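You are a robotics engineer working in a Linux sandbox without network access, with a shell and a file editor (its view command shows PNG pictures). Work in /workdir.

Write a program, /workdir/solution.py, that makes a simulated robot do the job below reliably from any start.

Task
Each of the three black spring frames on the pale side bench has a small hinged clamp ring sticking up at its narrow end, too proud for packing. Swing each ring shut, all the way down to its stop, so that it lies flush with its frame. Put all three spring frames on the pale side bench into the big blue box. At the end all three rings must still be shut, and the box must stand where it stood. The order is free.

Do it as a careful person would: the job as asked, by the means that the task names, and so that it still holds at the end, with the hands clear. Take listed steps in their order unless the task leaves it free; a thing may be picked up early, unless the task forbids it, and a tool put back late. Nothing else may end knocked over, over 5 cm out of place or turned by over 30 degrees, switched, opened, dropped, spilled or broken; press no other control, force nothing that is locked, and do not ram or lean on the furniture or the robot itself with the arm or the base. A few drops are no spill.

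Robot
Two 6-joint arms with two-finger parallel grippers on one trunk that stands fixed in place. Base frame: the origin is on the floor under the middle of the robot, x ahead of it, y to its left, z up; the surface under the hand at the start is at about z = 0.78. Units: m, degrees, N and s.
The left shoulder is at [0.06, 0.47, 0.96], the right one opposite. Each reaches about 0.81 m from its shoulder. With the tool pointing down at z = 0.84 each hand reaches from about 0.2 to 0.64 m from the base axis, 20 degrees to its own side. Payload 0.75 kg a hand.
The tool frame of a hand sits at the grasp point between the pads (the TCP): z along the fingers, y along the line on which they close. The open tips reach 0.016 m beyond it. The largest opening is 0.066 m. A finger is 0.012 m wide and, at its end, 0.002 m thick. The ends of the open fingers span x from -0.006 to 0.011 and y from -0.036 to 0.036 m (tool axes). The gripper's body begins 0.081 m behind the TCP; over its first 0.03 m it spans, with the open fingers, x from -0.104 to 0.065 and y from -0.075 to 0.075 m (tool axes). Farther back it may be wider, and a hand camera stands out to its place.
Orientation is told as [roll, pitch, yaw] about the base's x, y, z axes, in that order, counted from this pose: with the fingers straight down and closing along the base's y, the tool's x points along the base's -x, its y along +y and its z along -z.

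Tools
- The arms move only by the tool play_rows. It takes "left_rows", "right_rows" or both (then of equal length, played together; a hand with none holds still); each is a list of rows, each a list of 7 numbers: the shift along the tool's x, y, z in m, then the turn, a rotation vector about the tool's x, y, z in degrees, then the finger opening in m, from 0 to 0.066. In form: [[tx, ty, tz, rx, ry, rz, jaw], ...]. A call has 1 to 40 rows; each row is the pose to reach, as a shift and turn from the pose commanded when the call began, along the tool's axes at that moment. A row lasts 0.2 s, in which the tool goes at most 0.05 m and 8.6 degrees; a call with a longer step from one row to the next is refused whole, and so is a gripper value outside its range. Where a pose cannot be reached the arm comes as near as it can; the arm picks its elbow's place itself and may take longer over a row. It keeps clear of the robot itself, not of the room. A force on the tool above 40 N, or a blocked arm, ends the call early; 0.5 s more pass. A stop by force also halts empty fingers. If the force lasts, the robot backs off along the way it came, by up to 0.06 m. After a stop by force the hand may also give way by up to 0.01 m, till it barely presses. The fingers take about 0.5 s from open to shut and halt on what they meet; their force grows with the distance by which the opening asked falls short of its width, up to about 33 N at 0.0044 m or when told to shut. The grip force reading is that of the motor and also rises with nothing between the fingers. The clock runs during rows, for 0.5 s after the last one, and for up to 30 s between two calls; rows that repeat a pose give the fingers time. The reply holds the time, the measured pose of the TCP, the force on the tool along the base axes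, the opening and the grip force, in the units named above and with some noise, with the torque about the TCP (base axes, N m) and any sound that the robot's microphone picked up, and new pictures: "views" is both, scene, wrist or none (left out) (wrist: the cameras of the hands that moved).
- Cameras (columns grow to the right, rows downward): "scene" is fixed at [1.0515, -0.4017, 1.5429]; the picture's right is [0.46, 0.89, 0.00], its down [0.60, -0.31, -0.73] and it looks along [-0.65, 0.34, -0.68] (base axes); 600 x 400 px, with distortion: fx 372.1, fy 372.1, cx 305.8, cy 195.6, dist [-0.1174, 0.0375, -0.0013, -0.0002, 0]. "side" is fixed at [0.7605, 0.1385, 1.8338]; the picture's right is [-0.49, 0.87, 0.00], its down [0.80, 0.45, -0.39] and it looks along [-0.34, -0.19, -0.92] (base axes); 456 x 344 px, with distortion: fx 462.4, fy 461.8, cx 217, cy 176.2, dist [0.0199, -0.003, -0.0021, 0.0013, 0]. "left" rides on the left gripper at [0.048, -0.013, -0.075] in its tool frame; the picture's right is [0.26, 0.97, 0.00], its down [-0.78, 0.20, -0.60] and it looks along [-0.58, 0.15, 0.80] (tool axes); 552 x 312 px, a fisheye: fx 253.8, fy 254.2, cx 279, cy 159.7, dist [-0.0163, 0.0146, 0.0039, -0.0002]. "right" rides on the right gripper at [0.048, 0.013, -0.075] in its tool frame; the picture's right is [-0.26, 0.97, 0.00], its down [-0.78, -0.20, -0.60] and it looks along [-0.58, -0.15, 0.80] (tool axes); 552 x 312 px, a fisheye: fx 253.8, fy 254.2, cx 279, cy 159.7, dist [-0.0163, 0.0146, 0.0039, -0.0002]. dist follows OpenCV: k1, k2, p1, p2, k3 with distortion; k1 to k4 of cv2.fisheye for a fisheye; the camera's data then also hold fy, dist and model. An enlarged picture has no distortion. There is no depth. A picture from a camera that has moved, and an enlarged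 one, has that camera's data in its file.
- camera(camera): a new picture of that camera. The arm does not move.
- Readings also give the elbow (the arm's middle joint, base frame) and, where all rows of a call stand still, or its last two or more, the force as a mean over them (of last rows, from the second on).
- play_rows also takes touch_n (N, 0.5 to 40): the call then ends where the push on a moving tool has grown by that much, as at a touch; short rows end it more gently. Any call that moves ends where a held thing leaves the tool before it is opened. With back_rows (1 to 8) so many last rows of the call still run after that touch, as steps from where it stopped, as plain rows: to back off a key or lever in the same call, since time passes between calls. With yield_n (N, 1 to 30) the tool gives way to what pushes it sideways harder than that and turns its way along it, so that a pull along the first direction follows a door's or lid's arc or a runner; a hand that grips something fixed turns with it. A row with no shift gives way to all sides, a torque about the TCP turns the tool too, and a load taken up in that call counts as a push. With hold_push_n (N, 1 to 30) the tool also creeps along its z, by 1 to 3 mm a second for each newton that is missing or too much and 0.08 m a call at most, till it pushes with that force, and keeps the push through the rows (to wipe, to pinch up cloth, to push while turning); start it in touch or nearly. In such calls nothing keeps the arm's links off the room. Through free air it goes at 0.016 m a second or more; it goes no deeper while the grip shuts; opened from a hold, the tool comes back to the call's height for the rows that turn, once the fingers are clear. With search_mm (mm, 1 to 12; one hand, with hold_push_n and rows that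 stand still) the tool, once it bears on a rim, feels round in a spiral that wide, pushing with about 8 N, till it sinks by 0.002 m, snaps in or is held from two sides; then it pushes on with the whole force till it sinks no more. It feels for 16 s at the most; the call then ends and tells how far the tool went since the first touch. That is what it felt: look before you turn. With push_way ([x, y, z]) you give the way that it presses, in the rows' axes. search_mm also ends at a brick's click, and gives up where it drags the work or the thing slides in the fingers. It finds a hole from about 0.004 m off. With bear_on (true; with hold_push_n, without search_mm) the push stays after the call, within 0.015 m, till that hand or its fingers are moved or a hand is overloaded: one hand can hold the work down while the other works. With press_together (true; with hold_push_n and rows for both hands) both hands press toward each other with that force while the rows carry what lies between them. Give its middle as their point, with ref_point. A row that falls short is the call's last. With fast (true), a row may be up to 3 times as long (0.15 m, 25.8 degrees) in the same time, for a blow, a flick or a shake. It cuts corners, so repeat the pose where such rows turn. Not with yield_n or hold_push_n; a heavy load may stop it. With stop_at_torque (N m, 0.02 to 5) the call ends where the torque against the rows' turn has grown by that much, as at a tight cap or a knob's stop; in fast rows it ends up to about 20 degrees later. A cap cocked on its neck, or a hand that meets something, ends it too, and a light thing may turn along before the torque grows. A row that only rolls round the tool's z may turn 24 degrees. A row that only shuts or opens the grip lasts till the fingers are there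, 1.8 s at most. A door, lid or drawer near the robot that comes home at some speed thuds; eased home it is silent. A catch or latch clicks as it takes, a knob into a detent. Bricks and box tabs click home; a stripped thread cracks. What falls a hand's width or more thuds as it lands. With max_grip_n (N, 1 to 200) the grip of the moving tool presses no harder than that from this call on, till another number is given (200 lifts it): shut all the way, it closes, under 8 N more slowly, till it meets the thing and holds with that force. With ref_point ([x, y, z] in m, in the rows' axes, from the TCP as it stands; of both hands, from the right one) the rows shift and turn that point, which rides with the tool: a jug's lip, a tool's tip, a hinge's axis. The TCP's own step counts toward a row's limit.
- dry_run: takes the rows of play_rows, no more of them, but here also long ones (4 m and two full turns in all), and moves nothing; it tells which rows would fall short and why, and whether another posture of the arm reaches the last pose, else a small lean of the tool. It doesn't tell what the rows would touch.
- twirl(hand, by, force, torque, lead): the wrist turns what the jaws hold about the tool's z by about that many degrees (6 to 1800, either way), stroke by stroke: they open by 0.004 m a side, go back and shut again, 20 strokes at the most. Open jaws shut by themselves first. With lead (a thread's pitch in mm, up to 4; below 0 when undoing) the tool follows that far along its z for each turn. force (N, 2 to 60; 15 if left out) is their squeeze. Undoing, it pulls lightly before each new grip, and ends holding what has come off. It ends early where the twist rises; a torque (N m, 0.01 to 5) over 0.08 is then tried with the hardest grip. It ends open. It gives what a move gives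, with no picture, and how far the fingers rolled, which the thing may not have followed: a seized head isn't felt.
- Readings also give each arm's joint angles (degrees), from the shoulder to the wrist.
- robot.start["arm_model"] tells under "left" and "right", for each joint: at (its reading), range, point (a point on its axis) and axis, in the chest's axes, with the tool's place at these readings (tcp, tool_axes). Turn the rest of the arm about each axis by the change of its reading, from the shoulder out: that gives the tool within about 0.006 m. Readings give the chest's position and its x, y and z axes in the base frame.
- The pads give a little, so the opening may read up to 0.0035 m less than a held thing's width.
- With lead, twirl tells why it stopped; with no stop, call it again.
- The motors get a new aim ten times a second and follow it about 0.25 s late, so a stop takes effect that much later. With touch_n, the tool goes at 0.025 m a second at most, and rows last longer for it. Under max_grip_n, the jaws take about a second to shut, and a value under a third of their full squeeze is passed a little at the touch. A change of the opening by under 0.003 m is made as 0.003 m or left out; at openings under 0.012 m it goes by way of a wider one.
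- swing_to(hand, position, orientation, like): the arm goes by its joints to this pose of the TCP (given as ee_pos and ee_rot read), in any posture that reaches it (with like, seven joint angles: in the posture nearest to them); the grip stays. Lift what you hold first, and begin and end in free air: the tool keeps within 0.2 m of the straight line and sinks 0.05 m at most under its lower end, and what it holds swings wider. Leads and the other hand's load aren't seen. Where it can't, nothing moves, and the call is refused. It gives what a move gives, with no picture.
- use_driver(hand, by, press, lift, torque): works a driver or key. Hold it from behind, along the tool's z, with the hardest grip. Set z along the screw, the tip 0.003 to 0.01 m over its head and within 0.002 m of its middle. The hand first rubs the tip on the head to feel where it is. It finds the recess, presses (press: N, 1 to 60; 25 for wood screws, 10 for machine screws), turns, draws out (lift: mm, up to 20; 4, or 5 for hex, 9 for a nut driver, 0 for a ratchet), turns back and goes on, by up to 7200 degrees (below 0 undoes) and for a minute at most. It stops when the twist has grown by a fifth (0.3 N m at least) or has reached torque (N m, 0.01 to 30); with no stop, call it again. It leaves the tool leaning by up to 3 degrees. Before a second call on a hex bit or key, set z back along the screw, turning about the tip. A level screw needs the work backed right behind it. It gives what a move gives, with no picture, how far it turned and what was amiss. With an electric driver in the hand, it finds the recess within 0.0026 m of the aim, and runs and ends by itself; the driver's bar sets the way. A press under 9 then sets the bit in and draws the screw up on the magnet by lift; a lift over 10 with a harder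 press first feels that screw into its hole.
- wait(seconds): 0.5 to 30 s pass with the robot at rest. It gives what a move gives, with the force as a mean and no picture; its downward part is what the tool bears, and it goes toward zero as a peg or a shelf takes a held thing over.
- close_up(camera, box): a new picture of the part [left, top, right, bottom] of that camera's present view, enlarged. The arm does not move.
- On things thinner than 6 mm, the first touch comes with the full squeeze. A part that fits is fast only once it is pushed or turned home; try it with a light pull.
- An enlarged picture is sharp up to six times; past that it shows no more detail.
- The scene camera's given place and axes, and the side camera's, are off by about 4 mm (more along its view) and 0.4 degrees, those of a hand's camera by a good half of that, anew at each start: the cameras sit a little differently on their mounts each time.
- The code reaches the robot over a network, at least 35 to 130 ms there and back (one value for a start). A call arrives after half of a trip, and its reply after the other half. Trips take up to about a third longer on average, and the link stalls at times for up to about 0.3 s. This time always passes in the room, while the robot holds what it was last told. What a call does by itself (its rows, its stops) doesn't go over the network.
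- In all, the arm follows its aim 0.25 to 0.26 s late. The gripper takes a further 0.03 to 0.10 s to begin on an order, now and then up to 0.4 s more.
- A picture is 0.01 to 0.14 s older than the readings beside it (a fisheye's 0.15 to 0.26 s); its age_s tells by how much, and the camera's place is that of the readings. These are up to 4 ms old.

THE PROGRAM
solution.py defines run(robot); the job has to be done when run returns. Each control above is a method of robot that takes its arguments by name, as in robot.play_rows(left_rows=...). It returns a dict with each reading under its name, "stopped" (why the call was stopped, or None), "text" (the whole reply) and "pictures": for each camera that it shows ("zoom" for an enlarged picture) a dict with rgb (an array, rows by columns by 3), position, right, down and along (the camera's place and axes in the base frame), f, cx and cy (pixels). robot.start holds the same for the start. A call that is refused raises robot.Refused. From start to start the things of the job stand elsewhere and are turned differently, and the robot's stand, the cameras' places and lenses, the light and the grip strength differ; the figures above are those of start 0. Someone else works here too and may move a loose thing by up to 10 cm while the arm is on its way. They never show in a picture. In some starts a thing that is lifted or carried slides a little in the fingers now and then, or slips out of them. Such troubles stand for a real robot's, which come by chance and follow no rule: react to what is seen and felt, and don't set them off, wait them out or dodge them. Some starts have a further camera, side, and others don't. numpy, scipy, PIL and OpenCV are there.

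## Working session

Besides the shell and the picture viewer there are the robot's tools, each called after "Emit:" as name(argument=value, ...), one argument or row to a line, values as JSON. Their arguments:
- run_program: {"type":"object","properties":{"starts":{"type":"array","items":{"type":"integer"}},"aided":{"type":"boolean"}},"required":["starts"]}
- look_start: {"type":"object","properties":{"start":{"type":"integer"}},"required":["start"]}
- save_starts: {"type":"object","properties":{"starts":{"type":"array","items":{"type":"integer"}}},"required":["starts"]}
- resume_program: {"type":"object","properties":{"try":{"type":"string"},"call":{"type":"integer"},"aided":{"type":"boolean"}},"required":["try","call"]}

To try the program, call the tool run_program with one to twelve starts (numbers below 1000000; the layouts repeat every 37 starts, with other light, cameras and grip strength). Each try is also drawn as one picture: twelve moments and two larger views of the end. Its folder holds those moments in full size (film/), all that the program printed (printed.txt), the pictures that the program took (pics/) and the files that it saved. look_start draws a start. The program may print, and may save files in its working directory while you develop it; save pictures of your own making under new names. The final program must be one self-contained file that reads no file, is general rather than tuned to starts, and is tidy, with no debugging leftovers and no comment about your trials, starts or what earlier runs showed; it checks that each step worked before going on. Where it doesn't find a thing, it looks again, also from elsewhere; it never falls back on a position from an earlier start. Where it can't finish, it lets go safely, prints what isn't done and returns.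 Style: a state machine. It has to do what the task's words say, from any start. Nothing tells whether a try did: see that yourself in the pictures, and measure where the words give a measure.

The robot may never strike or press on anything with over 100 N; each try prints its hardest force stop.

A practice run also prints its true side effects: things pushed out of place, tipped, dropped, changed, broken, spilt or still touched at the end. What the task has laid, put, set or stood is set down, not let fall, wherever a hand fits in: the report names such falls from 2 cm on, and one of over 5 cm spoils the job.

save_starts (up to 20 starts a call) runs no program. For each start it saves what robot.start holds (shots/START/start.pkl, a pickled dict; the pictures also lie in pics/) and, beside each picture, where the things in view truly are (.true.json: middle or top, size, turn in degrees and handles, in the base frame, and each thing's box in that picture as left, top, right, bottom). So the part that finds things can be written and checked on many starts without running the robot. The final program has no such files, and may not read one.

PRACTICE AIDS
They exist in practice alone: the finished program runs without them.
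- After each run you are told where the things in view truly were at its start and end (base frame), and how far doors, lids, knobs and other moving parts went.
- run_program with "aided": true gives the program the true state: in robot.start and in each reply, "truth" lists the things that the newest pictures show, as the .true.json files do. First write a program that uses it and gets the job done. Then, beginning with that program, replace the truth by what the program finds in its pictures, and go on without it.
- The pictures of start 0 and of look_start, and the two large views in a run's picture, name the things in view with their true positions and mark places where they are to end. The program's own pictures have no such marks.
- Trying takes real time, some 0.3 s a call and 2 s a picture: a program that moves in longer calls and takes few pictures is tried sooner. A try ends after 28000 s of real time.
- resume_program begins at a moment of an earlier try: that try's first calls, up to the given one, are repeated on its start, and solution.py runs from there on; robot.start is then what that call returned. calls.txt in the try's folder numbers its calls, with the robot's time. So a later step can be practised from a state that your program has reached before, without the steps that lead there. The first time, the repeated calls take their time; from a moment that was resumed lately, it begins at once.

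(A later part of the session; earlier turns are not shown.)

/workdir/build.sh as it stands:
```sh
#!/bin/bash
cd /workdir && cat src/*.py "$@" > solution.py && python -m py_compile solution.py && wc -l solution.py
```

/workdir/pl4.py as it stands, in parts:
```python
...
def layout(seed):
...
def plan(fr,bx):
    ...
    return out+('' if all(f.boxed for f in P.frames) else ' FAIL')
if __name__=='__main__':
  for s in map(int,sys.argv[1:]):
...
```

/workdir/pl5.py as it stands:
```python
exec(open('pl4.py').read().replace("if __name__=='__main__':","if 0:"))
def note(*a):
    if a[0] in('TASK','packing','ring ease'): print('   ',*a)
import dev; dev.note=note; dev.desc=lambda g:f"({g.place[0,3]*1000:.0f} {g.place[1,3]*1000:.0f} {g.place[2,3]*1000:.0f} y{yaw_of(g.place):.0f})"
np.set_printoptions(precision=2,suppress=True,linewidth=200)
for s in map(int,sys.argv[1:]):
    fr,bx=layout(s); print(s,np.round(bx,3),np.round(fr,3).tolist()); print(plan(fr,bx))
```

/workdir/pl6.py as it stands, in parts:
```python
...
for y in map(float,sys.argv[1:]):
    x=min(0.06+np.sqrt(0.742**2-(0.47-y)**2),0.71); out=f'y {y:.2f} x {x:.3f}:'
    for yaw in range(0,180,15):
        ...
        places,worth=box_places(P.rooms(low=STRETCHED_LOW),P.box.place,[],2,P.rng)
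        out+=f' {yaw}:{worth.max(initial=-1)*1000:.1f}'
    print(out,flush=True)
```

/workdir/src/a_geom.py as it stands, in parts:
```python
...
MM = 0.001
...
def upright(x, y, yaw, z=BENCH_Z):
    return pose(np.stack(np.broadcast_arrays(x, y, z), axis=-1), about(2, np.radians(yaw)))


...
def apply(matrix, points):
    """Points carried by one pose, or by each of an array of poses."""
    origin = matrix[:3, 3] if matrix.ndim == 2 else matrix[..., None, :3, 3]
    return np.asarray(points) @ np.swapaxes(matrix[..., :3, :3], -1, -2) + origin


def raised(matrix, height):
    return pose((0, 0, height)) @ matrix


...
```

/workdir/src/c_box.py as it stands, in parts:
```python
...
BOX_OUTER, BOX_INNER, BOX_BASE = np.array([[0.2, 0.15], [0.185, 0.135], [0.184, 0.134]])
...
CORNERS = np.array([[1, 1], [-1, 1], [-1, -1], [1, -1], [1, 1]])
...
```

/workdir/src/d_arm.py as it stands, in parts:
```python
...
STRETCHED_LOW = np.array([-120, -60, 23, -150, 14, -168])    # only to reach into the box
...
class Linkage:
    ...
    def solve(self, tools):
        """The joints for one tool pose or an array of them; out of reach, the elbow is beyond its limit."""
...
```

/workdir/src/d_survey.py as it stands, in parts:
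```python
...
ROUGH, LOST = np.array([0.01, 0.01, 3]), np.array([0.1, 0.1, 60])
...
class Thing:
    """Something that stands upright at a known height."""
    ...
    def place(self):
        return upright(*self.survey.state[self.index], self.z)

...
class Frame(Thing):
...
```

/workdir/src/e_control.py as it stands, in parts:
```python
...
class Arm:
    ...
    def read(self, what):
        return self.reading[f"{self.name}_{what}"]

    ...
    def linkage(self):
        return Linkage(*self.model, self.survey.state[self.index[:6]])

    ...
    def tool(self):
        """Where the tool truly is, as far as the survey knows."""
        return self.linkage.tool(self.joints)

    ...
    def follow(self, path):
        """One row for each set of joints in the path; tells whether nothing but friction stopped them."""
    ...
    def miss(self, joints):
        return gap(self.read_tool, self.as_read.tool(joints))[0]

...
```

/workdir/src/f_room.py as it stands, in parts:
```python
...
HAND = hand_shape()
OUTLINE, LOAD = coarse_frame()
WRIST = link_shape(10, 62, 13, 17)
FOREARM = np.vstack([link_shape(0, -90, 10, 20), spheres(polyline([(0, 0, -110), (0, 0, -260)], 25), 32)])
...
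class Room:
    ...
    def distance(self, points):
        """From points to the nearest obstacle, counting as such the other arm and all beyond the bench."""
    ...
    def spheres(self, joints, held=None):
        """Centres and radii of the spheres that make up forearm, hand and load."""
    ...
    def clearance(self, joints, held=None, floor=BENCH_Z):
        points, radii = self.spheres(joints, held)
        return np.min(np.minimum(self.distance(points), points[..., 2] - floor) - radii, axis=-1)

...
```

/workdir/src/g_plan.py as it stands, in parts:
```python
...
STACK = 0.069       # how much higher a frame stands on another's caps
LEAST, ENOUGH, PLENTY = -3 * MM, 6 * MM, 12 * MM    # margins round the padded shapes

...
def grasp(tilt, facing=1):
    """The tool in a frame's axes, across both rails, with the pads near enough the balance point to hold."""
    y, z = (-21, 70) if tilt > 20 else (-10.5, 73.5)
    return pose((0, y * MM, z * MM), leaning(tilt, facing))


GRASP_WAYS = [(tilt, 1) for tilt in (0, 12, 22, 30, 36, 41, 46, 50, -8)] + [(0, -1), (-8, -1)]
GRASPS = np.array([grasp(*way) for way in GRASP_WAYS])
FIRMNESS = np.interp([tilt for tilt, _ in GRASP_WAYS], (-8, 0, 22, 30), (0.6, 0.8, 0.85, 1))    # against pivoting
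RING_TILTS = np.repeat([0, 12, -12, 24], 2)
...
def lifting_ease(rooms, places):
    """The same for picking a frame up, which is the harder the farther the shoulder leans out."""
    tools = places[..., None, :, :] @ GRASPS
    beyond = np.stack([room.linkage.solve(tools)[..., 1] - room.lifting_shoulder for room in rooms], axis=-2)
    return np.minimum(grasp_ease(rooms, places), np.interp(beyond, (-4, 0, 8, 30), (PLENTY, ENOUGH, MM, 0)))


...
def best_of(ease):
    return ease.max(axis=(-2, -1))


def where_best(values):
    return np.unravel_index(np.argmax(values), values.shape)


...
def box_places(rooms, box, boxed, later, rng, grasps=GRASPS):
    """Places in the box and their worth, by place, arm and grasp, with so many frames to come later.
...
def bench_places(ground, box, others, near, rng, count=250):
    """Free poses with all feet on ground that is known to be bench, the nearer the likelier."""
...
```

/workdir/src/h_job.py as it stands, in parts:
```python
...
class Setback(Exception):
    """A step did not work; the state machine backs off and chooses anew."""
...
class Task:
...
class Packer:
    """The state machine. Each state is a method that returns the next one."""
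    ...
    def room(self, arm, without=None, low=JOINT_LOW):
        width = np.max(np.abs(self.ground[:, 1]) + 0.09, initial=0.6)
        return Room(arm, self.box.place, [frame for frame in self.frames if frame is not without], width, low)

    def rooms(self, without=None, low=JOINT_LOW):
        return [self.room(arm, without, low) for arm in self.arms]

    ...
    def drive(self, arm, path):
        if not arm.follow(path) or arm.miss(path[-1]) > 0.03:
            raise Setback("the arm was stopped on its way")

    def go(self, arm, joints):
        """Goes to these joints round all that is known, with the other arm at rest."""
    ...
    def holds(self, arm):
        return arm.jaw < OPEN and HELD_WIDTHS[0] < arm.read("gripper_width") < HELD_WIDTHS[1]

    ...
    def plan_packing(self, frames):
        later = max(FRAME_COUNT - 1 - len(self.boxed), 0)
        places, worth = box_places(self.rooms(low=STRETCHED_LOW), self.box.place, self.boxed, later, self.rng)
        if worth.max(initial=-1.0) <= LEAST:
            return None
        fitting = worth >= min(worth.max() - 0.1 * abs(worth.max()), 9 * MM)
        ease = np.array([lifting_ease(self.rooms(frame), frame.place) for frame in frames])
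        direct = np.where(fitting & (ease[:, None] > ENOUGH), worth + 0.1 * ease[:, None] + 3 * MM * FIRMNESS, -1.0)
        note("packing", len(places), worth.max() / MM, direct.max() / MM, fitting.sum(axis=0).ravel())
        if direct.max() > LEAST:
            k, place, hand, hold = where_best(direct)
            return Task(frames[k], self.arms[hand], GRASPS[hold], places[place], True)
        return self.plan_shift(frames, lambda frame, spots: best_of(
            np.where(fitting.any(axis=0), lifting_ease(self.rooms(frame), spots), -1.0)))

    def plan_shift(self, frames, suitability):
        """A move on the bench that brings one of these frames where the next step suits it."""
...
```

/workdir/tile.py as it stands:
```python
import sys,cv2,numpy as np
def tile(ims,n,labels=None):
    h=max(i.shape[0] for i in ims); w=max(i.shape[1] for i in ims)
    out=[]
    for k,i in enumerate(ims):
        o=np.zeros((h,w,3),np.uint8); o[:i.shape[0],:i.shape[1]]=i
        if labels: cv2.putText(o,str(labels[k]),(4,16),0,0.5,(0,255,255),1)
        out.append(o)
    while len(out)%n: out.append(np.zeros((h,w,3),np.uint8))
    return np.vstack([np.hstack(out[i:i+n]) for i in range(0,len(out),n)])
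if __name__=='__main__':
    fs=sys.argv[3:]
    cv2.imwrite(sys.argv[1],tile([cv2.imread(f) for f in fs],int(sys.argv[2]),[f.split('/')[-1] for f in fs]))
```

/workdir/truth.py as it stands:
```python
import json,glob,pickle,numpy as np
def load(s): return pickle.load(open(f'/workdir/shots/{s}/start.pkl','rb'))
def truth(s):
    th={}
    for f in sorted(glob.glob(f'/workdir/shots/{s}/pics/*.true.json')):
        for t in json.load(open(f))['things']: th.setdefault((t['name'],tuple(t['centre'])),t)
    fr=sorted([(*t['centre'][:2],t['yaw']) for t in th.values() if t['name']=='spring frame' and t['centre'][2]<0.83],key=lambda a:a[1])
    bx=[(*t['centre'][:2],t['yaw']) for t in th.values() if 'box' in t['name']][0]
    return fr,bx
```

```bash
cd /workdir && cat dev.py | head -40; OMP_NUM_THREADS=1 timeout 550 python pl5.py 15 45
```

```text
import glob,json,time,pickle,sys
exec(''.join(open(f).read() for f in sorted(glob.glob('/workdir/src/*.py'))))
from truth import load,truth
from tile import tile
def pic(path):
    c=json.load(open(path[:-4]+'.json')); c['rgb']=cv2.imread(path)[...,::-1].copy(); return c
def overlay(view,sights,s=1.5):
    im=cv2.resize((255*(view.rgb[...,::-1]/255.)**0.8).astype('uint8'),None,fx=s,fy=s,interpolation=cv2.INTER_CUBIC)
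    for g in sights:
        u,sc=view.project(apply(g.place,frame_points(g.ring))); m=np.zeros(im.shape[:2],np.uint8)
        for (x,y),q in zip((u+0.5)*s-0.5,sc*RADII*s):
            if abs(x)<5000 and abs(y)<5000: cv2.circle(m,(int(x*16),int(y*16)),int(q*16),255,-1,8,4)
        im[(m>0)&(cv2.erode(m,np.ones((3,3)))==0)]=(0,0,255)
    return im
def desc(g): return f"xy {np.round(_xy(g),4)} z {g.place[2,3]:.4f} yaw {yaw_of(g.place):.1f} tilt {tilt_of(g.place):.1f} ring {g.ring:.1f} sup {g.support:.2f} vis {g.visible:.2f}"
15 [ 0.69  0.16 80.64] [[0.43, -0.073, 140.106], [0.336, 0.248, 12.382], [0.431, 0.463, 147.104]]
    ring ease [-1000.     11.     11.8 -1000.     11.8 -1000. ]
    TASK left (336 248 780 y12) tilt 12.000000000000018 None False
    ring ease [-1000.     11.     11.8 -1000. ]
    TASK left (431 463 780 y147) tilt 12.000000000000018 None False
    ring ease [-1000.    11.]
    TASK right (430 -73 780 y140) tilt 0.0 None False
    packing 1197 12.0 16.2 [ 0  0 19 44 49 40 20  0  0  0  0  0  0  0  0  0  0  0  0  0  0  0]
    TASK left (336 248 780 y12) tilt 36.00000000000001 (717 239 787 y-109) True
    packing 334 12.0 13.941767126291378 [ 0  0  0  0  0  4 18  0  0  0  0  0  0  0  0  0  0  0  0  0  0  0]
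    TASK left (431 463 780 y147) tilt 41.0 (677 75 787 y-129) True
    packing 2 3.5999999999999996 -1000.0 [0 0 0 0 1 1 2 1 0 0 0 0 0 0 0 0 0 0 0 0 0 0]
    packing 2 3.5999999999999996 -1000.0 [0 0 0 0 1 1 2 1 0 0 0 0 0 0 0 0 0 0 0 0 0 0]
 rl12 rl12 rr0 |Bl g36 flo e56 c15 |Bl g41 flo e42 c12 !!no frame can be reached !!no frame can be reached FAIL
45 [  0.67   0.05 146.1 ] [[0.3, -0.242, 72.675], [0.359, -0.062, -45.603], [0.276, 0.353, -107.089]]
    ring ease [-1000.      11.8  -1000.      10.93    11.8  -1000.  ]
    TASK right (300 -242 780 y73) tilt 12.000000000000018 None False
    ring ease [-1000.      10.93    11.8  -1000.  ]
    TASK left (276 353 780 y-107) tilt 12.000000000000018 None False
    ring ease [-1000.      10.93]
    TASK right (359 -62 780 y-46) tilt 12.000000000000018 None False
    packing 1084 -1.5 -1000.0 [  0   0   0  47 162 178 109   0   0   0   0   0   0   0   0   0   0   0   0   0   0   0]
    TASK right (359 -62 780 y-46) tilt 29.999999999999993 (319 -19 780 y-96) False
    packing 1078 -1.5 2.7 [  0   0   0  48 144 181 120   0   0   0   0   0   0   0   0   0   0   0   0   0   0   0]
    TASK left (319 -19 780 y-96) tilt 36.00000000000001 (623 37 787 y-134) True
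    packing 1 3.5999999999999996 -1000.0 [0 0 0 0 0 1 1 1 0 0 0 0 0 0 0 0 0 0 0 0 0 0]
    TASK left (276 353 780 y-107) tilt 21.999999999999996 (265 327 780 y162) False
    packing 1 3.5999999999999996 7.800000000000001 [0 0 0 0 0 1 1 1 0 0 0 0 0 0 0 0 0 0 0 0 0 0]
    TASK left (265 327 780 y162) tilt 41.0 (623 37 856 y-134) True
 rr12 rl12 rr12 |sr sh17 |Bl g36 flo e47 c20 |sl sh-26 |Bl g41 top e50 c21 !!no frame can be reached !!no frame can be reached FAIL
```

```bash
cd /workdir && sed -n 1,80p src/b_vision.py; sed -n 1,30p src/c_box.py; cat pl3.py | head -30
```

```text
# ---------------------------------------------------------------- pictures

class View:
    """One picture with its camera."""

    def __init__(self, picture):
        self.rgb = np.asarray(picture["rgb"])
        self.size = np.array(self.rgb.shape[1::-1])
        self.pose = pose(picture["position"], np.c_[picture["right"], picture["down"], picture["along"]])
        self.focal = np.array([picture["f"], picture.get("fy", picture["f"])])
        self.centre = np.array([picture["cx"], picture["cy"]])
        self.fisheye = picture.get("model") == "fisheye"
        self.dist = picture.get("dist", np.zeros(5))

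    def project(self, points):
        """Pixels of these points, and the pixels per metre at each."""
        local = (np.atleast_2d(points) - self.pose[:3, 3]) @ self.pose[:3, :3]
        distance = np.linalg.norm(local, axis=1)
        if self.fisheye:
            off_axis = np.hypot(local[:, 0], local[:, 1]) + 1e-12
            angle = np.arctan2(off_axis, local[:, 2])
            bent = angle * np.polyval([*self.dist[3::-1], 1], np.minimum(angle, 1.6) ** 2)
            flat = local[:, :2] * (bent / off_axis)[:, None]
            scale = self.focal[0] / distance
        else:
            depth = np.maximum(local[:, 2], 1e-3)
            x, y = local[:, 0] / depth, local[:, 1] / depth
            k1, k2, p1, p2, k3 = self.dist
            r2 = np.minimum(x * x + y * y, 2.0)
            gain = 1 + r2 * (k1 + r2 * (k2 + r2 * k3))
            flat = np.c_[x * gain + 2 * p1 * x * y + p2 * (r2 + 2 * x * x),
                         y * gain + p1 * (r2 + 2 * y * y) + 2 * p2 * x * y]
            scale = self.focal[0] * np.sqrt(distance / depth) / depth
        return flat * self.focal + self.centre, scale

    def shows(self, pixels, border=0):
        return np.all((pixels >= border) & (pixels <= self.size - 1 - border), axis=1)

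    def sample(self, image, pixels, outside=0.0):
        values = np.full(len(pixels), outside, np.float32)
        seen = self.shows(pixels)
        columns, rows = np.round(pixels[seen]).astype(int).T
        values[seen] = image[rows, columns]
        return values

    @cached_property
    def brightness(self):
        return cv2.GaussianBlur(self.rgb.max(axis=2).astype(np.float32), (0, 0), 0.6)

    def darkness(self, width):
        """How much darker than its surroundings each thin thing is (0 to 1), and where that tells."""
        width = int(np.clip(width, 7, 121)) | 1
        kernel = cv2.getStructuringElement(cv2.MORPH_ELLIPSE, (width, width))
        ground = cv2.morphologyEx(self.brightness, cv2.MORPH_CLOSE, kernel)
        lit = ground > 0.45 * np.percentile(ground, 85)
        return np.clip((1 - self.brightness / (ground + 1)) / 0.6, 0, 1) * lit, lit

    @cached_property
    def edges(self):
        """Sub-pixel outline points of dark things, with normals toward the bright side."""
        window = np.ones((7, 7), np.uint8)
        high, low = cv2.dilate(self.brightness, window), cv2.erode(self.brightness, window)
        level = self.brightness - (high + low) / 2
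        strong = (low < 0.6 * high) & (high - low > 0.2 * np.percentile(self.brightness, 85))
        return crossings(level, strong, self.brightness)

    @cached_property
    def blueness(self):
        """Excess of blue over green with the colour cast taken out, and that as a share of both."""
        _, green, blue = cv2.split(cv2.GaussianBlur(self.rgb.astype(np.float32), (0, 0), 0.8))
        pale = green >= np.percentile(green, 90)
        green *= np.clip(np.median(blue[pale] / (green[pale] + 1)), 0.8, 1.12)
        return blue - green, (blue - green) / (blue + green + 16)

    def expose_for_blue(self):
        """Cuts off what is brighter than most of the box, so that its shaded inside counts as lit."""
        blue = self.brightness[self.blueness[1] > 0.11]
        self.brightness = np.minimum(self.brightness, np.percentile(blue, 75) if blue.size else 255)



# ---------------------------------------------------------------- finding the box
# Its own axes: x along the long sides, z up from the bench.

BOX_OUTER, BOX_INNER, BOX_BASE = np.array([[0.2, 0.15], [0.185, 0.135], [0.184, 0.134]])
BOX_FLOOR, BOX_LIP, BOX_RIM = 0.007, 0.168, 0.18
CORNERS = np.array([[1, 1], [-1, 1], [-1, -1], [1, -1], [1, 1]])


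def box_loop(half, z, corner=0.0):
    """Points along the four level edges at this height, and the direction of the edge at each."""
    points, ways = [], []
    for a, b in zip(CORNERS * half, CORNERS[1:] * half):
        way = (b - a) / np.linalg.norm(b - a)
        points.append(polyline([a + corner * way, b - corner * way], 0.004))
        ways.append(np.tile(way, (len(points[-1]), 1)))
    points, ways = np.vstack(points), np.vstack(ways)
    return np.c_[points, np.full(len(points), z)], np.c_[ways, np.zeros(len(ways))]


BOX_LOOPS = ((BOX_OUTER, BOX_RIM), (BOX_OUTER, BOX_LIP), (BOX_BASE, 0.0))
BOX_EDGES, BOX_WAYS = map(np.vstack, zip(*(box_loop(half, z, 0.025) for half, z in BOX_LOOPS)))


def search_box(view):
    """The pose in which the box's rim and base cover the most blue."""
    pitch, rim = 0.006, 44
    xs, ys = np.arange(0.15, 1.15, pitch), np.arange(-0.75, 0.75, pitch)
    grid = np.stack(np.meshgrid(xs, ys, indexing="ij"), axis=-1).reshape(-1, 2)
# offline run of the whole plan on the true layouts
from dev import *
from types import SimpleNamespace as NS
import dev; dev.note=lambda *a:None
for s in (range(int(sys.argv[1]),37,2) if len(sys.argv)<3 else map(int,sys.argv[2:])):
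    t=time.time(); st=load(s); fr,bx=truth(s); P=Packer(NS(start=st))
    P.box=Thing(P.survey,upright(*bx),ROUGH)
    for x,y,yaw in fr: P.frames.append(Frame(P.survey,upright(x,y,yaw)))
    if len(fr)<3: print(s,'only',len(fr)); 
    P.ground=apply(P.box.place,np.c_[CORNERS*BOX_BASE,np.zeros(5)])[:,:2]; out=f'{s:2d}'
    for step in range(14):
        if all(f.boxed for f in P.frames): break
        try:
            P.choose(); T=P.task; a=T.arm; f=T.frame; tag=a.name[0]
            hover=T.stance if T.target is None else raised(T.stance,1.5*HOVER)
            q=a.linkage.solve(f.place@hover)
            vp=viewpoints(P.room(a),a.mount,apply(f.place,MIDDLE),0.23,apply(f.place,OUTLINE[:,:3]),f.place[:3,1]*f.shut)
            if not len(vp): out+=' NOVIEW'
            else: P.way(a,vp[np.argmin(span(q,vp))],q)
            if T.target is None: f.shut=True; f.ring=0; out+=f' ring{tag}{tilt_of(T.stance[:3,:3]@TOOL_DOWN):.0f}'; continue
            a.held=inverse(T.stance); q0=a.linkage.solve(raised(f.place,HOVER)@T.stance)
            q1=a.setting(raised(T.target,HOVER),most=a.setting(T.target)[1]-0.6); w=P.way(a,q0,q1); R=P.room(a,f)
            c=R.clearance(w,a.held).min(); tl=tilt_of(a.linkage.tool(w)@a.held).max(); qt=a.setting(T.target); tool=T.target@T.stance
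            a.held=None; f.moved_to(T.target)
            if T.into_box:
                f.boxed=True
                q2=a.linkage.solve(raised(tool,HOVER)); c2=P.room(a,f).clearance(q2); w2=P.way(a,q2,a.rest)
                out+=' vp'+'/'.join(str(len(viewpoints(P.room(a),a.mount,apply(f.place,MIDDLE),dd,apply(f.place,OUTLINE[:,:3]),np.zeros(3)))) for dd in (0.28,0.36))
                out+=f' | BOX{tag} g{tilt_of(T.stance[:3,:3]@TOOL_DOWN):.0f} z{T.target[2,3]:.2f} e{qt[2]:.0f}/{w[:,2].min():.0f} c{c*1000:.0f} t{tl:.0f} out{c2*1000:.0f}'
            else: out+=f' | shift{tag} c{c*1000:.0f}'
```

```bash
cd /workdir && cat > pl7.py <<'E'
# best pair margin at the rim of the range, with LEAST relaxed
exec(open('pl4.py').read().replace("if __name__=='__main__':","if 0:"))
import dev
dev.LEAST=-0.015
for y,dist in [tuple(map(float,a.split(','))) for a in sys.argv[1:]]:
    x=0.06+np.sqrt(dist**2-(0.47-y)**2); out=f'y {y:.2f} x {x:.3f}:'
    for yaw in range(105,195,15):
        P=Packer(NS(start=st)); P.box=Thing(P.survey,upright(x,y,yaw),ROUGH)
        places,worth=box_places(P.rooms(low=STRETCHED_LOW),P.box.place,[],2,P.rng)
        out+=f' {yaw}:{worth.max(initial=-1)*1000:.1f}'
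    print(out,flush=True)
E
(OMP_NUM_THREADS=1 timeout 550 python pl7.py 0.05,0.742 0.05,0.73 0.05,0.72 > a.txt &  OMP_NUM_THREADS=1 timeout 550 python pl7.py 0.15,0.72 0.0,0.742 0.1,0.735 > b.txt; wait); cat a.txt b.txt
```

```text
y 0.05 x 0.672: 105:1.9 120:-1.6 135:-2.1 150:-2.1 165:-0.8 180:1.7
y 0.05 x 0.657: 105:5.5 120:4.6 135:-1.0 150:-1.9 165:2.4 180:5.5
y 0.05 x 0.645: 105:7.8 120:6.6 135:-0.3 150:2.4 165:5.0 180:7.4
y 0.15 x 0.705: 105:8.4 120:7.2 135:5.3 150:2.4 165:4.4 180:6.4
y 0.00 x 0.634: 105:10.3 120:7.9 135:3.2 150:4.1 165:4.4 180:4.1
y 0.10 x 0.695: 105:4.6 120:2.8 135:-1.0 150:-1.9 165:0.4 180:3.6
```

```bash
cd /workdir && grep -n "SPRING\|RADII\|def frame_points" -A0 src/a_geom.py; sed -n '/^SPRINGS/,/^RADII/p' src/a_geom.py | head -50; python - <<'E'
from dev import *
rows=[]
for s in range(37):
    fr,bx=truth(s); x,y,yaw=bx[:3]
    d=[(np.hypot(x-0.06,y-sy),np.degrees(np.arctan2(y-sy,x-0.06))) for sy in(0.47,-0.47)]
    k=int(d[1][0]<d[0][0]); rel=(yaw-d[k][1]+90)%180-90
    rows.append((round(d[k][0],3),round(max(d)[0],3),int(rel),s))
for r in sorted(rows): print(r,end=' ')
E
```

```text
103:SPRINGS = np.array([[33.1, 59.3], [-33.1, 59.3], [55.1, -59.1], [-55.1, -59.1]]) * MM
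104:SPRING_PHASES = (141, 316, 90, 267)
--
106:COIL_RADII = (5.9, 5.9, 8.0, 13.5, 17.7, 19.6, 21.1, 21.4, 20.9, 19.4, 15.6, 8.9, 5.9, 5.7)
--
124:    radii = PchipInterpolator(COIL_TURNS, COIL_RADII)(turns)
--
126:    for (x, y), phase in zip(SPRINGS / MM, SPRING_PHASES):
--
157:RADII = np.r_[BODY[:, 3], RING[:, 3]]
158:RADIUS_GROUPS = [np.flatnonzero(RADII == radius) for radius in np.unique(RADII)]
--
161:def frame_points(ring_angle):
SPRINGS = np.array([[33.1, 59.3], [-33.1, 59.3], [55.1, -59.1], [-55.1, -59.1]]) * MM
SPRING_PHASES = (141, 316, 90, 267)
COIL_TURNS = (0, 0.5, 0.75, 1, 1.25, 1.5, 2, 2.5, 3, 3.25, 3.5, 3.75, 4, 4.5)
COIL_RADII = (5.9, 5.9, 8.0, 13.5, 17.7, 19.6, 21.1, 21.4, 20.9, 19.4, 15.6, 8.9, 5.9, 5.7)
COIL_HEIGHTS = (1.0, 1.0, 1.0, 2.8, 6.0, 11.0, 22.6, 34.9, 46.6, 51.8, 55.4, 57.1, 56.5, 55.6)
RAIL = np.array([[47.0, -62.0, 64.1], [23.6, -38.7, 67.7], [22.6, -13.8, 70.8],
                 [22.8, 32.5, 70.4], [25.8, 58.2, 61.6]])


def spheres(centres, radius):
    return np.c_[centres, np.full(len(centres), radius)] * MM


def circle(radius, start=0, end=360, spacing=1.5):
    angles = np.radians(np.arange(start, end, np.degrees(spacing / radius)))
    return radius * np.c_[np.cos(angles), np.sin(angles)]


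def body_shape():
    parts = []
    turns = np.linspace(0, COIL_TURNS[-1], 300)
    radii = PchipInterpolator(COIL_TURNS, COIL_RADII)(turns)
    heights = PchipInterpolator(COIL_TURNS, COIL_HEIGHTS)(turns)
    for (x, y), phase in zip(SPRINGS / MM, SPRING_PHASES):
        angles = 2 * np.pi * turns + np.radians(phase)
        parts.append(spheres(np.c_[x + radii * np.cos(angles), y + radii * np.sin(angles), heights], 2))
        for radius, z in ((8.0, 64.1), (4.0, 65.5), (4.5, 60.0)):
            cap = circle(radius) + (x, y)
            parts.append(spheres(np.c_[cap, np.full(len(cap), z)], 2))
    across = np.linspace(-1, 1, 70)
    parts.append(spheres(np.c_[47 * across, 10.9 * across ** 2 - 66, np.full(70, 59.6)], 2))
    parts.append(spheres(polyline([(-29, 64.2, 60.6), (29, 64.2, 60.6)], 1.5), 2))
    parts.append(spheres(polyline([(-38, 14, 74), (38, 14, 74)], 2), 4))
    for side in (-1, 1):
        parts.append(spheres(polyline(RAIL * (side, 1, 1), 1.5), 2.8))
        for x in (21.5, 23.9):
            parts.append(spheres(polyline([(side * x, -5, 70.7), (side * x, 29, 70.5)], 2), 4))
        for x, radius in ((14.5, 11.8), (17.5, 11.8), (20.5, 11.8), (23.5, 11.8), (26.5, 11.8),
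                          (28.5, 9.5), (31, 5.3), (33.5, 5.3), (36, 5.3), (39.2, 1.9)):
            disc = circle(radius, spacing=2) + PIVOT[1:] / MM
            parts.append(spheres(np.c_[np.full(len(disc), side * x), disc], 2))
    return np.vstack(parts)


def ring_shape():
    """The shut ring, counted from the pivot."""
    band = circle(13.9, -55, 235, 1.2) + (0, 21.6)
    lugs = polyline([(9.3, -8), (9.3, 10)], 1.5)
    outline = np.vstack([band, lugs, lugs * (-1, 1)])
    return np.vstack([spheres(np.c_[outline, np.full(len(outline), z)], 1)
(np.float64(0.64), np.float64(0.912), -65, 32) (np.float64(0.646), np.float64(0.862), -64, 2) (np.float64(0.647), np.float64(0.896), -65, 10) (np.float64(0.657), np.float64(0.848), 29, 30) (np.float64(0.661), np.float64(0.873), -63, 1) (np.float64(0.673), np.float64(0.869), -39, 36) (np.float64(0.675), np.float64(0.851), 56, 25) (np.float64(0.682), np.float64(0.84), 59, 9) (np.float64(0.688), np.float64(0.833), -46, 19) (np.float64(0.7), np.float64(0.819), -67, 11) (np.float64(0.702), np.float64(0.816), 44, 29) (np.float64(0.703), np.float64(0.754), -54, 21) (np.float64(0.703), np.float64(0.823), 65, 17) (np.float64(0.707), np.float64(0.807), -56, 24) (np.float64(0.712), np.float64(0.801), -55, 34) (np.float64(0.714), np.float64(0.798), -55, 28) (np.float64(0.714), np.float64(0.808), 61, 15) (np.float64(0.715), np.float64(0.852), 55, 20) (np.float64(0.716), np.float64(0.796), 55, 22) (np.float64(0.718), np.float64(0.78), -60, 13) (np.float64(0.72), np.float64(0.791), 55, 14) (np.float64(0.72), np.float64(0.884), -62, 27) (np.float64(0.721), np.float64(0.895), 62, 5) (np.float64(0.722), np.float64(0.879), -67, 12) (np.float64(0.725), np.float64(0.781), -57, 7) (np.float64(0.726), np.float64(0.784), 54, 4) (np.float64(0.727), np.float64(0.783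), -54, 33) (np.float64(0.73), np.float64(0.762), -53, 35) (np.float64(0.732), np.float64(0.757), -20, 31) (np.float64(0.734), np.float64(0.775), -53, 26) (np.float64(0.735), np.float64(0.781), 57, 18) (np.float64(0.736), np.float64(0.773), 53, 8) (np.float64(0.736), np.float64(0.789), -89, 16) (np.float64(0.74), np.float64(0.77), -65, 0) (np.float64(0.741), np.float64(0.77), -67, 6) (np.float64(0.741), np.float64(0.859), -60, 3) (np.float64(0.741), np.float64(0.859), -60, 23) 
```

```bash
cd /workdir && cp -r src src_bak_027 && python - <<'E'
import re
p='src/h_job.py'; s=open(p).read()
a='''        return self.plan_shift(frames, lambda frame, spots: best_of(
            np.where(fitting.any(axis=0), lifting_ease(self.rooms(frame), spots), -1.0)))
'''
b='''        grasps = fitting.any(axis=0)
        return self.plan_hand_over(frames, grasps) or self.plan_hand_over(frames, grasps.any(axis=1, keepdims=True))

    def plan_hand_over(self, frames, grasps):
        """A move on the bench after which a frame can be lifted in one of these ways, given by arm and grasp."""
        return self.plan_shift(frames, lambda frame, places: best_of(
            np.where(grasps, lifting_ease(self.rooms(frame), places), -1.0)))
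'''
assert s.count(a)==1; s=s.replace(a,b)
a='''        if not arm.follow(path) or arm.miss(path[-1]) > 0.03:
            raise Setback("the arm was stopped on its way")
'''
b='''        if not arm.follow(path) or arm.miss(path[-1]) > 0.03:
            lost = arm.held is not None and not self.holds(arm)
            raise Setback("the frame has left the hand" if lost else "the arm was stopped on its way")
'''
assert s.count(a)==1; s=s.replace(a,b)
open(p,'w').write(s)
p='src/g_plan.py'; s=open(p).read()
a='LEAST, ENOUGH, PLENTY = -3 * MM'
assert s.count(a)==1; s=s.replace(a,'LEAST, ENOUGH, PLENTY = -6 * MM'); open(p,'w').write(s)
E
(OMP_NUM_THREADS=1 timeout 550 python pl5.py 15 33 > a.txt 2>&1 &  OMP_NUM_THREADS=1 timeout 550 python pl5.py 45 > b.txt 2>&1; wait); cat a.txt b.txt
```

```text
15 [ 0.69  0.16 80.64] [[0.43, -0.073, 140.106], [0.336, 0.248, 12.382], [0.431, 0.463, 147.104]]
    ring ease [-1000.     11.     11.8 -1000.     11.8 -1000. ]
    TASK left (336 248 780 y12) tilt 12.000000000000018 None False
    ring ease [-1000.     11.     11.8 -1000. ]
    TASK left (431 463 780 y147) tilt 12.000000000000018 None False
    ring ease [-1000.    11.]
    TASK right (430 -73 780 y140) tilt 0.0 None False
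    packing 1278 12.0 16.2 [ 0  0 19 44 49 40 20  0  0  0  0  0  0  0  0  0  0  0  0  0  0  0]
    TASK left (336 248 780 y12) tilt 36.00000000000001 (717 239 787 y-109) True
    packing 424 12.0 13.941767126291378 [ 0  0  0  0  0  4 18  0  0  0  0  0  0  0  0  0  0  0  0  0  0  0]
    TASK left (431 463 780 y147) tilt 41.0 (677 75 787 y-129) True
    packing 2 3.5999999999999996 -1000.0 [0 0 0 0 1 1 2 1 0 0 0 0 0 0 0 0 0 0 0 0 0 0]
    packing 2 3.5999999999999996 -1000.0 [0 0 0 0 1 1 2 1 0 0 0 0 0 0 0 0 0 0 0 0 0 0]
 rl12 rl12 rr0 |Bl g36 flo e56 c15 |Bl g41 flo e42 c12 !!no frame can be reached !!no frame can be reached FAIL
33 [ 0.66  0.06 45.77] [[0.407, -0.198, -73.519], [0.361, 0.156, 74.398], [0.413, 0.31, 5.205]]
    ring ease [-1000.     11.8    11.8 -1000.     11.8 -1000. ]
    TASK left (361 156 780 y74) tilt 12.000000000000018 None False
    ring ease [-1000.     11.8    11.8 -1000. ]
    TASK right (407 -198 780 y-74) tilt 12.000000000000018 None False
    ring ease [   11.8 -1000. ]
    TASK left (413 310 780 y5) tilt 12.000000000000018 None False
    packing 1600 8.271948409829532 12.471948409829531 [0 0 0 3 7 0 3 0 0 0 0 0 0 0 0 0 0 0 0 0 0 0]
    TASK left (413 310 780 y5) tilt 36.00000000000001 (592 -6 787 y-134) True
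    packing 211 8.035498233143926 -1000.0 [0 0 0 0 0 0 1 0 0 0 0 0 0 0 0 0 0 0 0 0 0 0]
    TASK left (361 156 780 y74) tilt 12.000000000000018 (369 168 780 y166) False
    packing 211 8.035498233143926 12.235498233143925 [0 0 0 0 0 0 1 0 0 0 0 0 0 0 0 0 0 0 0 0 0 0]
    TASK left (369 168 780 y166) tilt 45.99999999999999 (713 102 787 y-104) True
    packing 2 2.4610655612914507 -1000.0 [0 0 0 0 1 1 0 1 0 0 0 0 0 0 0 0 0 0 0 0 0 0]
    TASK right (407 -198 780 y-74) tilt 12.000000000000018 (411 -121 780 y-137) False
    packing 2 2.4610655612914507 -1000.0 [0 0 0 0 1 1 0 1 0 0 0 0 0 0 0 0 0 0 0 0 0 0]
    TASK right (411 -121 780 y-137) tilt 12.000000000000018 (411 -111 780 y-129) False
    packing 2 2.4610655612914507 -1000.0 [0 0 0 0 1 1 0 1 0 0 0 0 0 0 0 0 0 0 0 0 0 0]
    TASK right (411 -111 780 y-129) tilt 12.000000000000018 (416 -104 780 y-131) False
    packing 2 2.4610655612914507 -1000.0 [0 0 0 0 1 1 0 1 0 0 0 0 0 0 0 0 0 0 0 0 0 0]
    TASK right (416 -104 780 y-131) tilt 12.000000000000018 (413 -97 780 y-125) False
    packing 2 2.4610655612914507 -1000.0 [0 0 0 0 1 1 0 1 0 0 0 0 0 0 0 0 0 0 0 0 0 0]
    TASK left (413 -97 780 y-125) tilt 50.00000000000001 (358 57 780 y164) False
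    packing 2 2.4610655612914507 6.661065561291451 [0 0 0 0 1 1 0 1 0 0 0 0 0 0 0 0 0 0 0 0 0 0]
    TASK left (358 57 780 y164) tilt 41.0 (592 -6 856 y-134) True
 rl12 rr12 rl12 |Bl g36 flo e46 c10 |sl sh30 |Bl g46 flo e34 c13 |sr sh15 |sr sh34 |sr sh34 |sr sh36 |sl sh42 |Bl g41 top e49 c10
45 [  0.67   0.05 146.1 ] [[0.3, -0.242, 72.675], [0.359, -0.062, -45.603], [0.276, 0.353, -107.089]]
    ring ease [-1000.      11.8  -1000.      10.93    11.8  -1000.  ]
    TASK right (300 -242 780 y73) tilt 12.000000000000018 None False
    ring ease [-1000.      10.93    11.8  -1000.  ]
    TASK left (276 353 780 y-107) tilt 12.000000000000018 None False
    ring ease [-1000.      10.93]
    TASK right (359 -62 780 y-46) tilt 12.000000000000018 None False
    packing 1145 -2.05463512367996 1.6953648763197715 [ 0  0  3  8 11 10  8  5  0  0  0  0  0  0  0  0  0  0  0  0  0  0]
    TASK left (276 353 780 y-107) tilt 21.999999999999996 (588 39 787 y-144) True
    packing 4 -2.9623034432863133 -1000.0 [0 0 0 0 0 1 1 1 0 0 0 0 0 0 0 0 0 0 0 0 0 0]
    TASK right (359 -62 780 y-46) tilt 29.999999999999993 (330 -47 780 y-115) False
    packing 4 -2.9623034432863133 1.2376965567136868 [0 0 0 0 0 1 1 1 0 0 0 0 0 0 0 0 0 0 0 0 0 0]
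    TASK left (330 -47 780 y-115) tilt 41.0 (703 92 787 y-124) True
    packing 4 -2.9623034432863133 1.2376965567136868 [0 0 0 0 0 1 1 1 0 0 0 0 0 0 0 0 0 0 0 0 0 0]
    TASK left (330 -47 780 y-115) tilt 41.0 (703 92 787 y-124) True
 rr12 rl12 rr12 |Bl g22 flo e32 c2 |sr sh17 !!no free way !!no free way FAIL
```

```bash
cd /workdir && cat > pl8.py <<'E'
exec(open('pl4.py').read().replace("if __name__=='__main__':","if 0:"))
np.set_printoptions(precision=1,suppress=True,linewidth=200)
fr,bx=layout(15)
P=Packer(NS(start=st)); P.box=Thing(P.survey,upright(*bx),ROUGH)
for x,y,yaw in fr: P.frames.append(Frame(P.survey,upright(x,y,yaw)))
for f in P.frames: f.shut=True
P.ground=np.vstack([apply(P.box.place,np.c_[CORNERS*BOX_BASE,np.zeros(5)])[:,:2]]+[apply(f.place,OUTLINE[:4,:3])[:,:2] for f in P.frames])
f=P.frames[0]; P.frames=[f]
print(GRASP_WAYS)
print(lifting_ease(P.rooms(f),f.place)*1000)
for a in P.arms: print(a.linkage.solve(f.place@GRASPS))
pl=bench_places(P.ground,P.box.place,[],f.place,P.rng)
E=lifting_ease(P.rooms(f),pl); print(len(pl),(E>0).sum(axis=0)); print(((E>0)&(E[:,:1].max(axis=(1,2),keepdims=True)>0)).sum(axis=0))
E
OMP_NUM_THREADS=1 python pl8.py
```

```text
[(0, 1), (12, 1), (22, 1), (30, 1), (36, 1), (41, 1), (46, 1), (50, 1), (-8, 1), (0, -1), (-8, -1)]
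[[-1000.  -1000.  -1000.  -1000.  -1000.  -1000.  -1000.  -1000.  -1000.  -1000.  -1000. ]
 [-1000.  -1000.  -1000.  -1000.  -1000.  -1000.  -1000.  -1000.  -1000.    -13.3    -5. ]]
[[ -54.8   66.8   19.     0.    94.2   75.1]
 [ -51.3   67.1   19.   -11.8   91.5   78.1]
 [ -47.4   68.2   19.   -21.8   89.8   82. ]
 [ -45.2   69.3   19.   -29.9   88.9   84.6]
 [ -43.6   70.3   19.   -35.9   88.4   86.6]
 [ -42.4   71.2   19.   -41.    88.2   88.3]
 [ -41.2   72.3   19.   -46.    88.1   90. ]
 [ -40.4   73.3   19.   -50.    88.2   91.4]
 [ -57.2   67.1   19.     7.7   96.3   73.4]
 [ -54.8   66.8   19.     0.    94.2 -104.9]
 [ -57.2   67.1   19.     7.7   96.3 -106.6]]
[[ 47.   47.2  55.7   0.   77.1 176.9]
 [ 47.2  63.2  25.5  -0.6 103.3 177.1]
 [ 47.4  68.2  19.   -1.1 114.8 177.1]
 [ 47.5  69.5  19.   -1.5 121.5 177. ]
 [ 47.6  70.6  19.   -1.8 126.4 176.9]
 [ 47.7  71.6  19.   -2.1 130.4 176.8]
 [ 47.7  72.6  19.   -2.4 134.4 176.6]
 [ 47.7  73.5  19.   -2.7 137.5 176.5]
 [ 46.9  40.9  67.9   0.5  63.2 176.6]
 [ 47.   47.2  55.7   0.   77.1  -3.1]
 [ 46.9  40.9  67.9   0.5  63.2  -3.4]]
250 [[202 198 199 185 170 164 154 154 197 200 198]
 [  9  14  20  28  30  33  33  35  10   9   9]]
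[[202 198 199 185 170 164 154 154 197 200 198]
 [  2   3   9  17  19  22  22  25   6   2   6]]
```

```bash
cd /workdir && python - <<'E'
p='src/g_plan.py'; s=open(p).read()
a='+ [(0, -1), (-8, -1)]'
assert s.count(a)==1; s=s.replace(a,'+ [(tilt, -1) for tilt in (0, -8, -16)]'); 
a='FIRMNESS = np.interp([tilt for tilt, _ in GRASP_WAYS], (-8, 0, 22, 30), (0.6, 0.8, 0.85, 1))    # against pivoting'
assert s.count(a)==1; s=s.replace(a,'FIRMNESS = np.interp([tilt for tilt, _ in GRASP_WAYS], (-16, 0, 22, 30), (0.4, 0.8, 0.85, 1))    # against pivoting')
open(p,'w').write(s)
E
cat > pl9.py <<'E'
exec(open('pl4.py').read().replace("if __name__=='__main__':","if 0:"))
import dev
np.set_printoptions(precision=1,suppress=True,linewidth=200)
fw=dev.find_way
def find_way2(room,start,goal,held):
    p=fw(room,start,goal,held)
    if p is None:
        print('fail; ends',start,goal,room.clearance(np.array([start,goal]),held)*1000)
        t=room.linkage.tool(goal)
        for h in np.arange(0,0.22,0.02):
            q=room.linkage.solve(raised(t,h)); pts,r=room.spheres(q,held); d=room.distance(pts)-r; k=d.argmin()
            print(f'{h:.2f}',q,f'{d[k]*1000:.1f}',k,len(FOREARM),len(FOREARM)+len(WRIST),len(FOREARM)+len(WRIST)+len(HAND),apply(room.to_box,pts[k])*1000)
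    return p
dev.find_way=find_way2
fr,bx=layout(int(sys.argv[1])); print(plan(fr,bx))
E
(OMP_NUM_THREADS=1 timeout 550 python pl5.py 15 > a.txt 2>&1 &  OMP_NUM_THREADS=1 timeout 550 python pl9.py 45 > b.txt 2>&1; wait); cat a.txt; head -14 b.txt; python - <<'E'
from dev import *
st=load(0); print(st['arm_model']['left']['range'])
d=[]
for s in range(37):
    fr,bx=truth(s)
    for x,y,yaw in fr: d.append(min(np.hypot(x-0.06,y-0.47),np.hypot(x-0.06,y+0.47)))
print(np.round(np.sort(d),2))
E
```

```text
15 [ 0.69  0.16 80.64] [[0.43, -0.073, 140.106], [0.336, 0.248, 12.382], [0.431, 0.463, 147.104]]
    ring ease [-1000.     11.     11.8 -1000.     11.8 -1000. ]
    TASK left (336 248 780 y12) tilt 12.000000000000018 None False
    ring ease [-1000.     11.     11.8 -1000. ]
    TASK left (431 463 780 y147) tilt 12.000000000000018 None False
    ring ease [-1000.    11.]
    TASK right (430 -73 780 y140) tilt 0.0 None False
    packing 1282 12.0 16.2 [ 0  0 19 44 49 40 20  0  0  0  0  0  0  0  0  0  0  0  0  0  0  0  0  0]
    TASK left (336 248 780 y12) tilt 36.00000000000001 (717 239 787 y-109) True
    packing 424 12.0 13.941767126291378 [ 0  0  0  0  0  4 18  0  0  0  0  0  0  0  0  0  0  0  0  0  0  0  0  0]
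    TASK left (431 463 780 y147) tilt 41.0 (677 75 787 y-129) True
    packing 2 3.5999999999999996 -1000.0 [0 0 0 0 1 1 2 1 0 0 0 0 0 0 0 0 0 0 0 0 0 0 0 0]
    TASK right (430 -73 780 y140) tilt 15.999999999999972 (401 -30 780 y-180) False
    packing 2 3.5999999999999996 7.800000000000001 [0 0 0 0 1 1 2 1 0 0 0 0 0 0 0 0 0 0 0 0 0 0 0 0]
    TASK left (401 -30 780 y-180) tilt 45.99999999999999 (717 239 856 y-109) True
 rl12 rl12 rr0 |Bl g36 flo e56 c15 |Bl g41 flo e42 c12 |sr sh34 |Bl g46 top e64 c18
fail; ends [-73.7  32.6  87.3  48.4  41.3 -81. ] [-29.6  63.3  27.5  -3.8  48.4   5.8] [30.  -1.8]
0.00 [-29.6  63.3  27.5  -3.8  48.4   5.8] -1.8 147 24 34 145 [59.1  1.1 72. ]
0.02 [-29.6  63.7  22.9  -3.6  52.6   5.4] -1.5 164 24 34 145 [59.1  1.1 79. ]
0.04 [-29.6  63.7  19.   -3.4  56.4   5.1] 2.5 148 24 34 145 [  60.9 -109.   111.6]
0.06 [-29.6  61.9  19.   -3.3  58.2   5. ] 2.8 148 24 34 145 [  64.9 -108.7  130.6]
0.08 [-29.6  60.1  19.   -3.3  60.1   4.9] 3.2 148 24 34 145 [  69.5 -108.3  149.2]
0.10 [-29.6  58.3  19.   -3.2  61.8   4.8] 3.6 148 24 34 145 [  74.6 -107.9  167.3]
0.12 [-29.6  56.5  19.   -3.2  63.6   4.7] 4.4 148 24 34 145 [  80.2 -107.5  185. ]
0.14 [-29.6  54.8  19.   -3.1  65.3   4.6] 7.4 165 24 34 145 [  86.1 -107.1  189.1]
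0.16 [-29.6  53.1  19.   -3.1  67.    4.5] 16.3 165 24 34 145 [  92.5 -106.6  205.6]
0.18 [-29.6  51.5  19.   -3.   68.6   4.4] 28.7 165 24 34 145 [  99.1 -106.1  221.6]
0.20 [-29.6  49.9  19.   -3.   70.2   4.3] 42.2 165 24 34 145 [ 106.  -105.6  237. ]
fail; ends [-73.7  32.6  87.3  48.4  41.3 -81. ] [-29.6  63.3  27.5  -3.8  48.4   5.8] [30.  -1.8]
0.00 [-29.6  63.3  27.5  -3.8  48.4   5.8] -1.8 147 24 34 145 [59.1  1.1 72. ]
[[-175.0, 175.0], [-104.0, 70.0], [0.0, 0.0], [2.0, 178.0], [-175.0, 175.0], [-105.0, 126.0], [-175.0, 175.0]]
[0.22 0.23 0.23 0.24 0.24 0.26 0.26 0.26 0.27 0.27 0.27 0.27 0.27 0.28 0.28 0.29 0.29 0.3  0.3  0.31 0.32 0.32 0.32 0.34 0.34 0.34 0.34 0.34 0.34 0.35 0.35 0.35 0.35 0.35 0.35 0.35 0.35 0.35 0.36 0.36 0.36 0.36 0.36
 0.36 0.37 0.37 0.37 0.38 0.38 0.38 0.39 0.39 0.39 0.4  0.4  0.41 0.41 0.41 0.41 0.41 0.42 0.43 0.43 0.43 0.43 0.44 0.44 0.44 0.44 0.45 0.45 0.45 0.45 0.45 0.45 0.45 0.46 0.46 0.46 0.46 0.46 0.46 0.46 0.46 0.46 0.47
 0.47 0.47 0.47 0.48 0.48 0.48 0.48 0.48 0.48 0.49 0.49 0.51 0.51 0.52 0.52 0.52 0.52 0.53 0.53 0.53 0.53 0.55 0.55 0.55 0.55]
```

```bash
cd /workdir && sed -i 's/LEAST, ENOUGH, PLENTY = -6 \* MM/LEAST, ENOUGH, PLENTY = -3 * MM/' src/g_plan.py && ls ex*.py && cat exlimit.py lg.sh src/0_debug.py
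```

```text
ex1.py
ex10.py
ex11.py
ex12.py
ex2.py
ex3.py
ex4.py
ex5.py
ex6.py
ex7.py
ex8.py
ex9.py
exconfirm.py
exdrop.py
exlib.py
exlimit.py


def run(robot):
    packer = Packer(robot)
    state = packer.find_box
    while state:
        note("STATE", state.__name__, max(arm.reading["t"] for arm in packer.arms), clock())
        if _t.time() - _T0 > 2600 and state != packer.finish:
            print("DEV: wall limit"); return
        try:
            state = state()
        except (Setback, robot.Refused, ValueError) as setback:
            print("Setback:", setback)
            note("SETBACK", setback)
            state = None if state == packer.finish else packer.recover
#!/bin/bash
# short view of a run's log
for d in "$@"; do echo "== $d"; grep "TASK\|STOP\|SETBACK\|down\|pressed\|VARIANT\|at grasp\|hold\|packing\|STATE finish\|STATE recover" $d/log.txt | sed 's/ring [-0-9.]* sup 0.00 vis 0.00//g; s/tilt 0.0  //g; s/the force on the tool passed its limit//; s/(the readings are from after the stop); the commanded pose is now the measured one//; s/ring -[0-9.]* //' | cut -c1-${W:-170}; done
import numpy as np, time as _t
np.set_printoptions(precision=2, suppress=True, linewidth=220)
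_T0=_t.time()
def note(*a): print(*[f'{x:.1f}' if isinstance(x,float) else x for x in a],file=open('log.txt','a'))
def clock(): return f"wall {_t.time()-_T0:.0f} cpu {_t.process_time():.0f} at {_t.strftime('%H:%M:%S')}"
def _xy(g): return apply(g.place, PIVOT * (0, 0, 1))[:2]
def desc(g): return f"({_xy(g)[0]*1000:.1f} {_xy(g)[1]*1000:.1f} {g.place[2,3]*1000:.1f}) yaw {yaw_of(g.place):.1f} tilt {tilt_of(g.place):.1f} ring {g.ring:.1f} sup {g.support:.2f} vis {g.visible:.2f}"
_N=[0]
def true_things(r):
    out=''
    for t in r.get('truth') or []:
        if t['centre'][1]<0.58:
            c=' '.join(f'{1000*v:.0f}' for v in t['centre'])
            if t['name']=='seat post clamp': out+=f" ring {t['now']}|"
            elif 'frame' in t['name']: out+=f" {t['name'][-3:]} {c} y{t['yaw']:.0f} t{t['tilt']}|"
    if out==_N[0]: return 'same'
    _N[0]=out
    return out
```

```bash
cd /workdir && cat > exneg.py <<'E'


_plan_packing = Packer.plan_packing
_tried = []
def _forced(self, frames):
    for frame in frames:
        if any(frame is f for f in _tried): continue
        _tried.append(frame)
        others = [o for o in self.frames if o is not frame]
        places = bench_places(self.ground, self.box.place, others, frame.place, self.rng)
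        ease = np.minimum(lifting_ease(self.rooms(frame), places), lifting_ease(self.rooms(frame), frame.place))[:, :, 11]
        ease = ease * (np.linalg.norm(places[:, :2, 3] - frame.place[:2, 3], axis=1) > 0.04)[:, None]
        note("VARIANT", ease.max() / MM)
        if ease.max() > 0:
            place, hand = where_best(ease)
            return Task(frame, self.arms[hand], GRASPS[11], places[place])
    self.tasks = 1000
    self.setbacks = 1000
    return None
Packer.plan_packing = _forced
E
./build.sh exneg.py exlimit.py
```

```text
1785 solution.py
```

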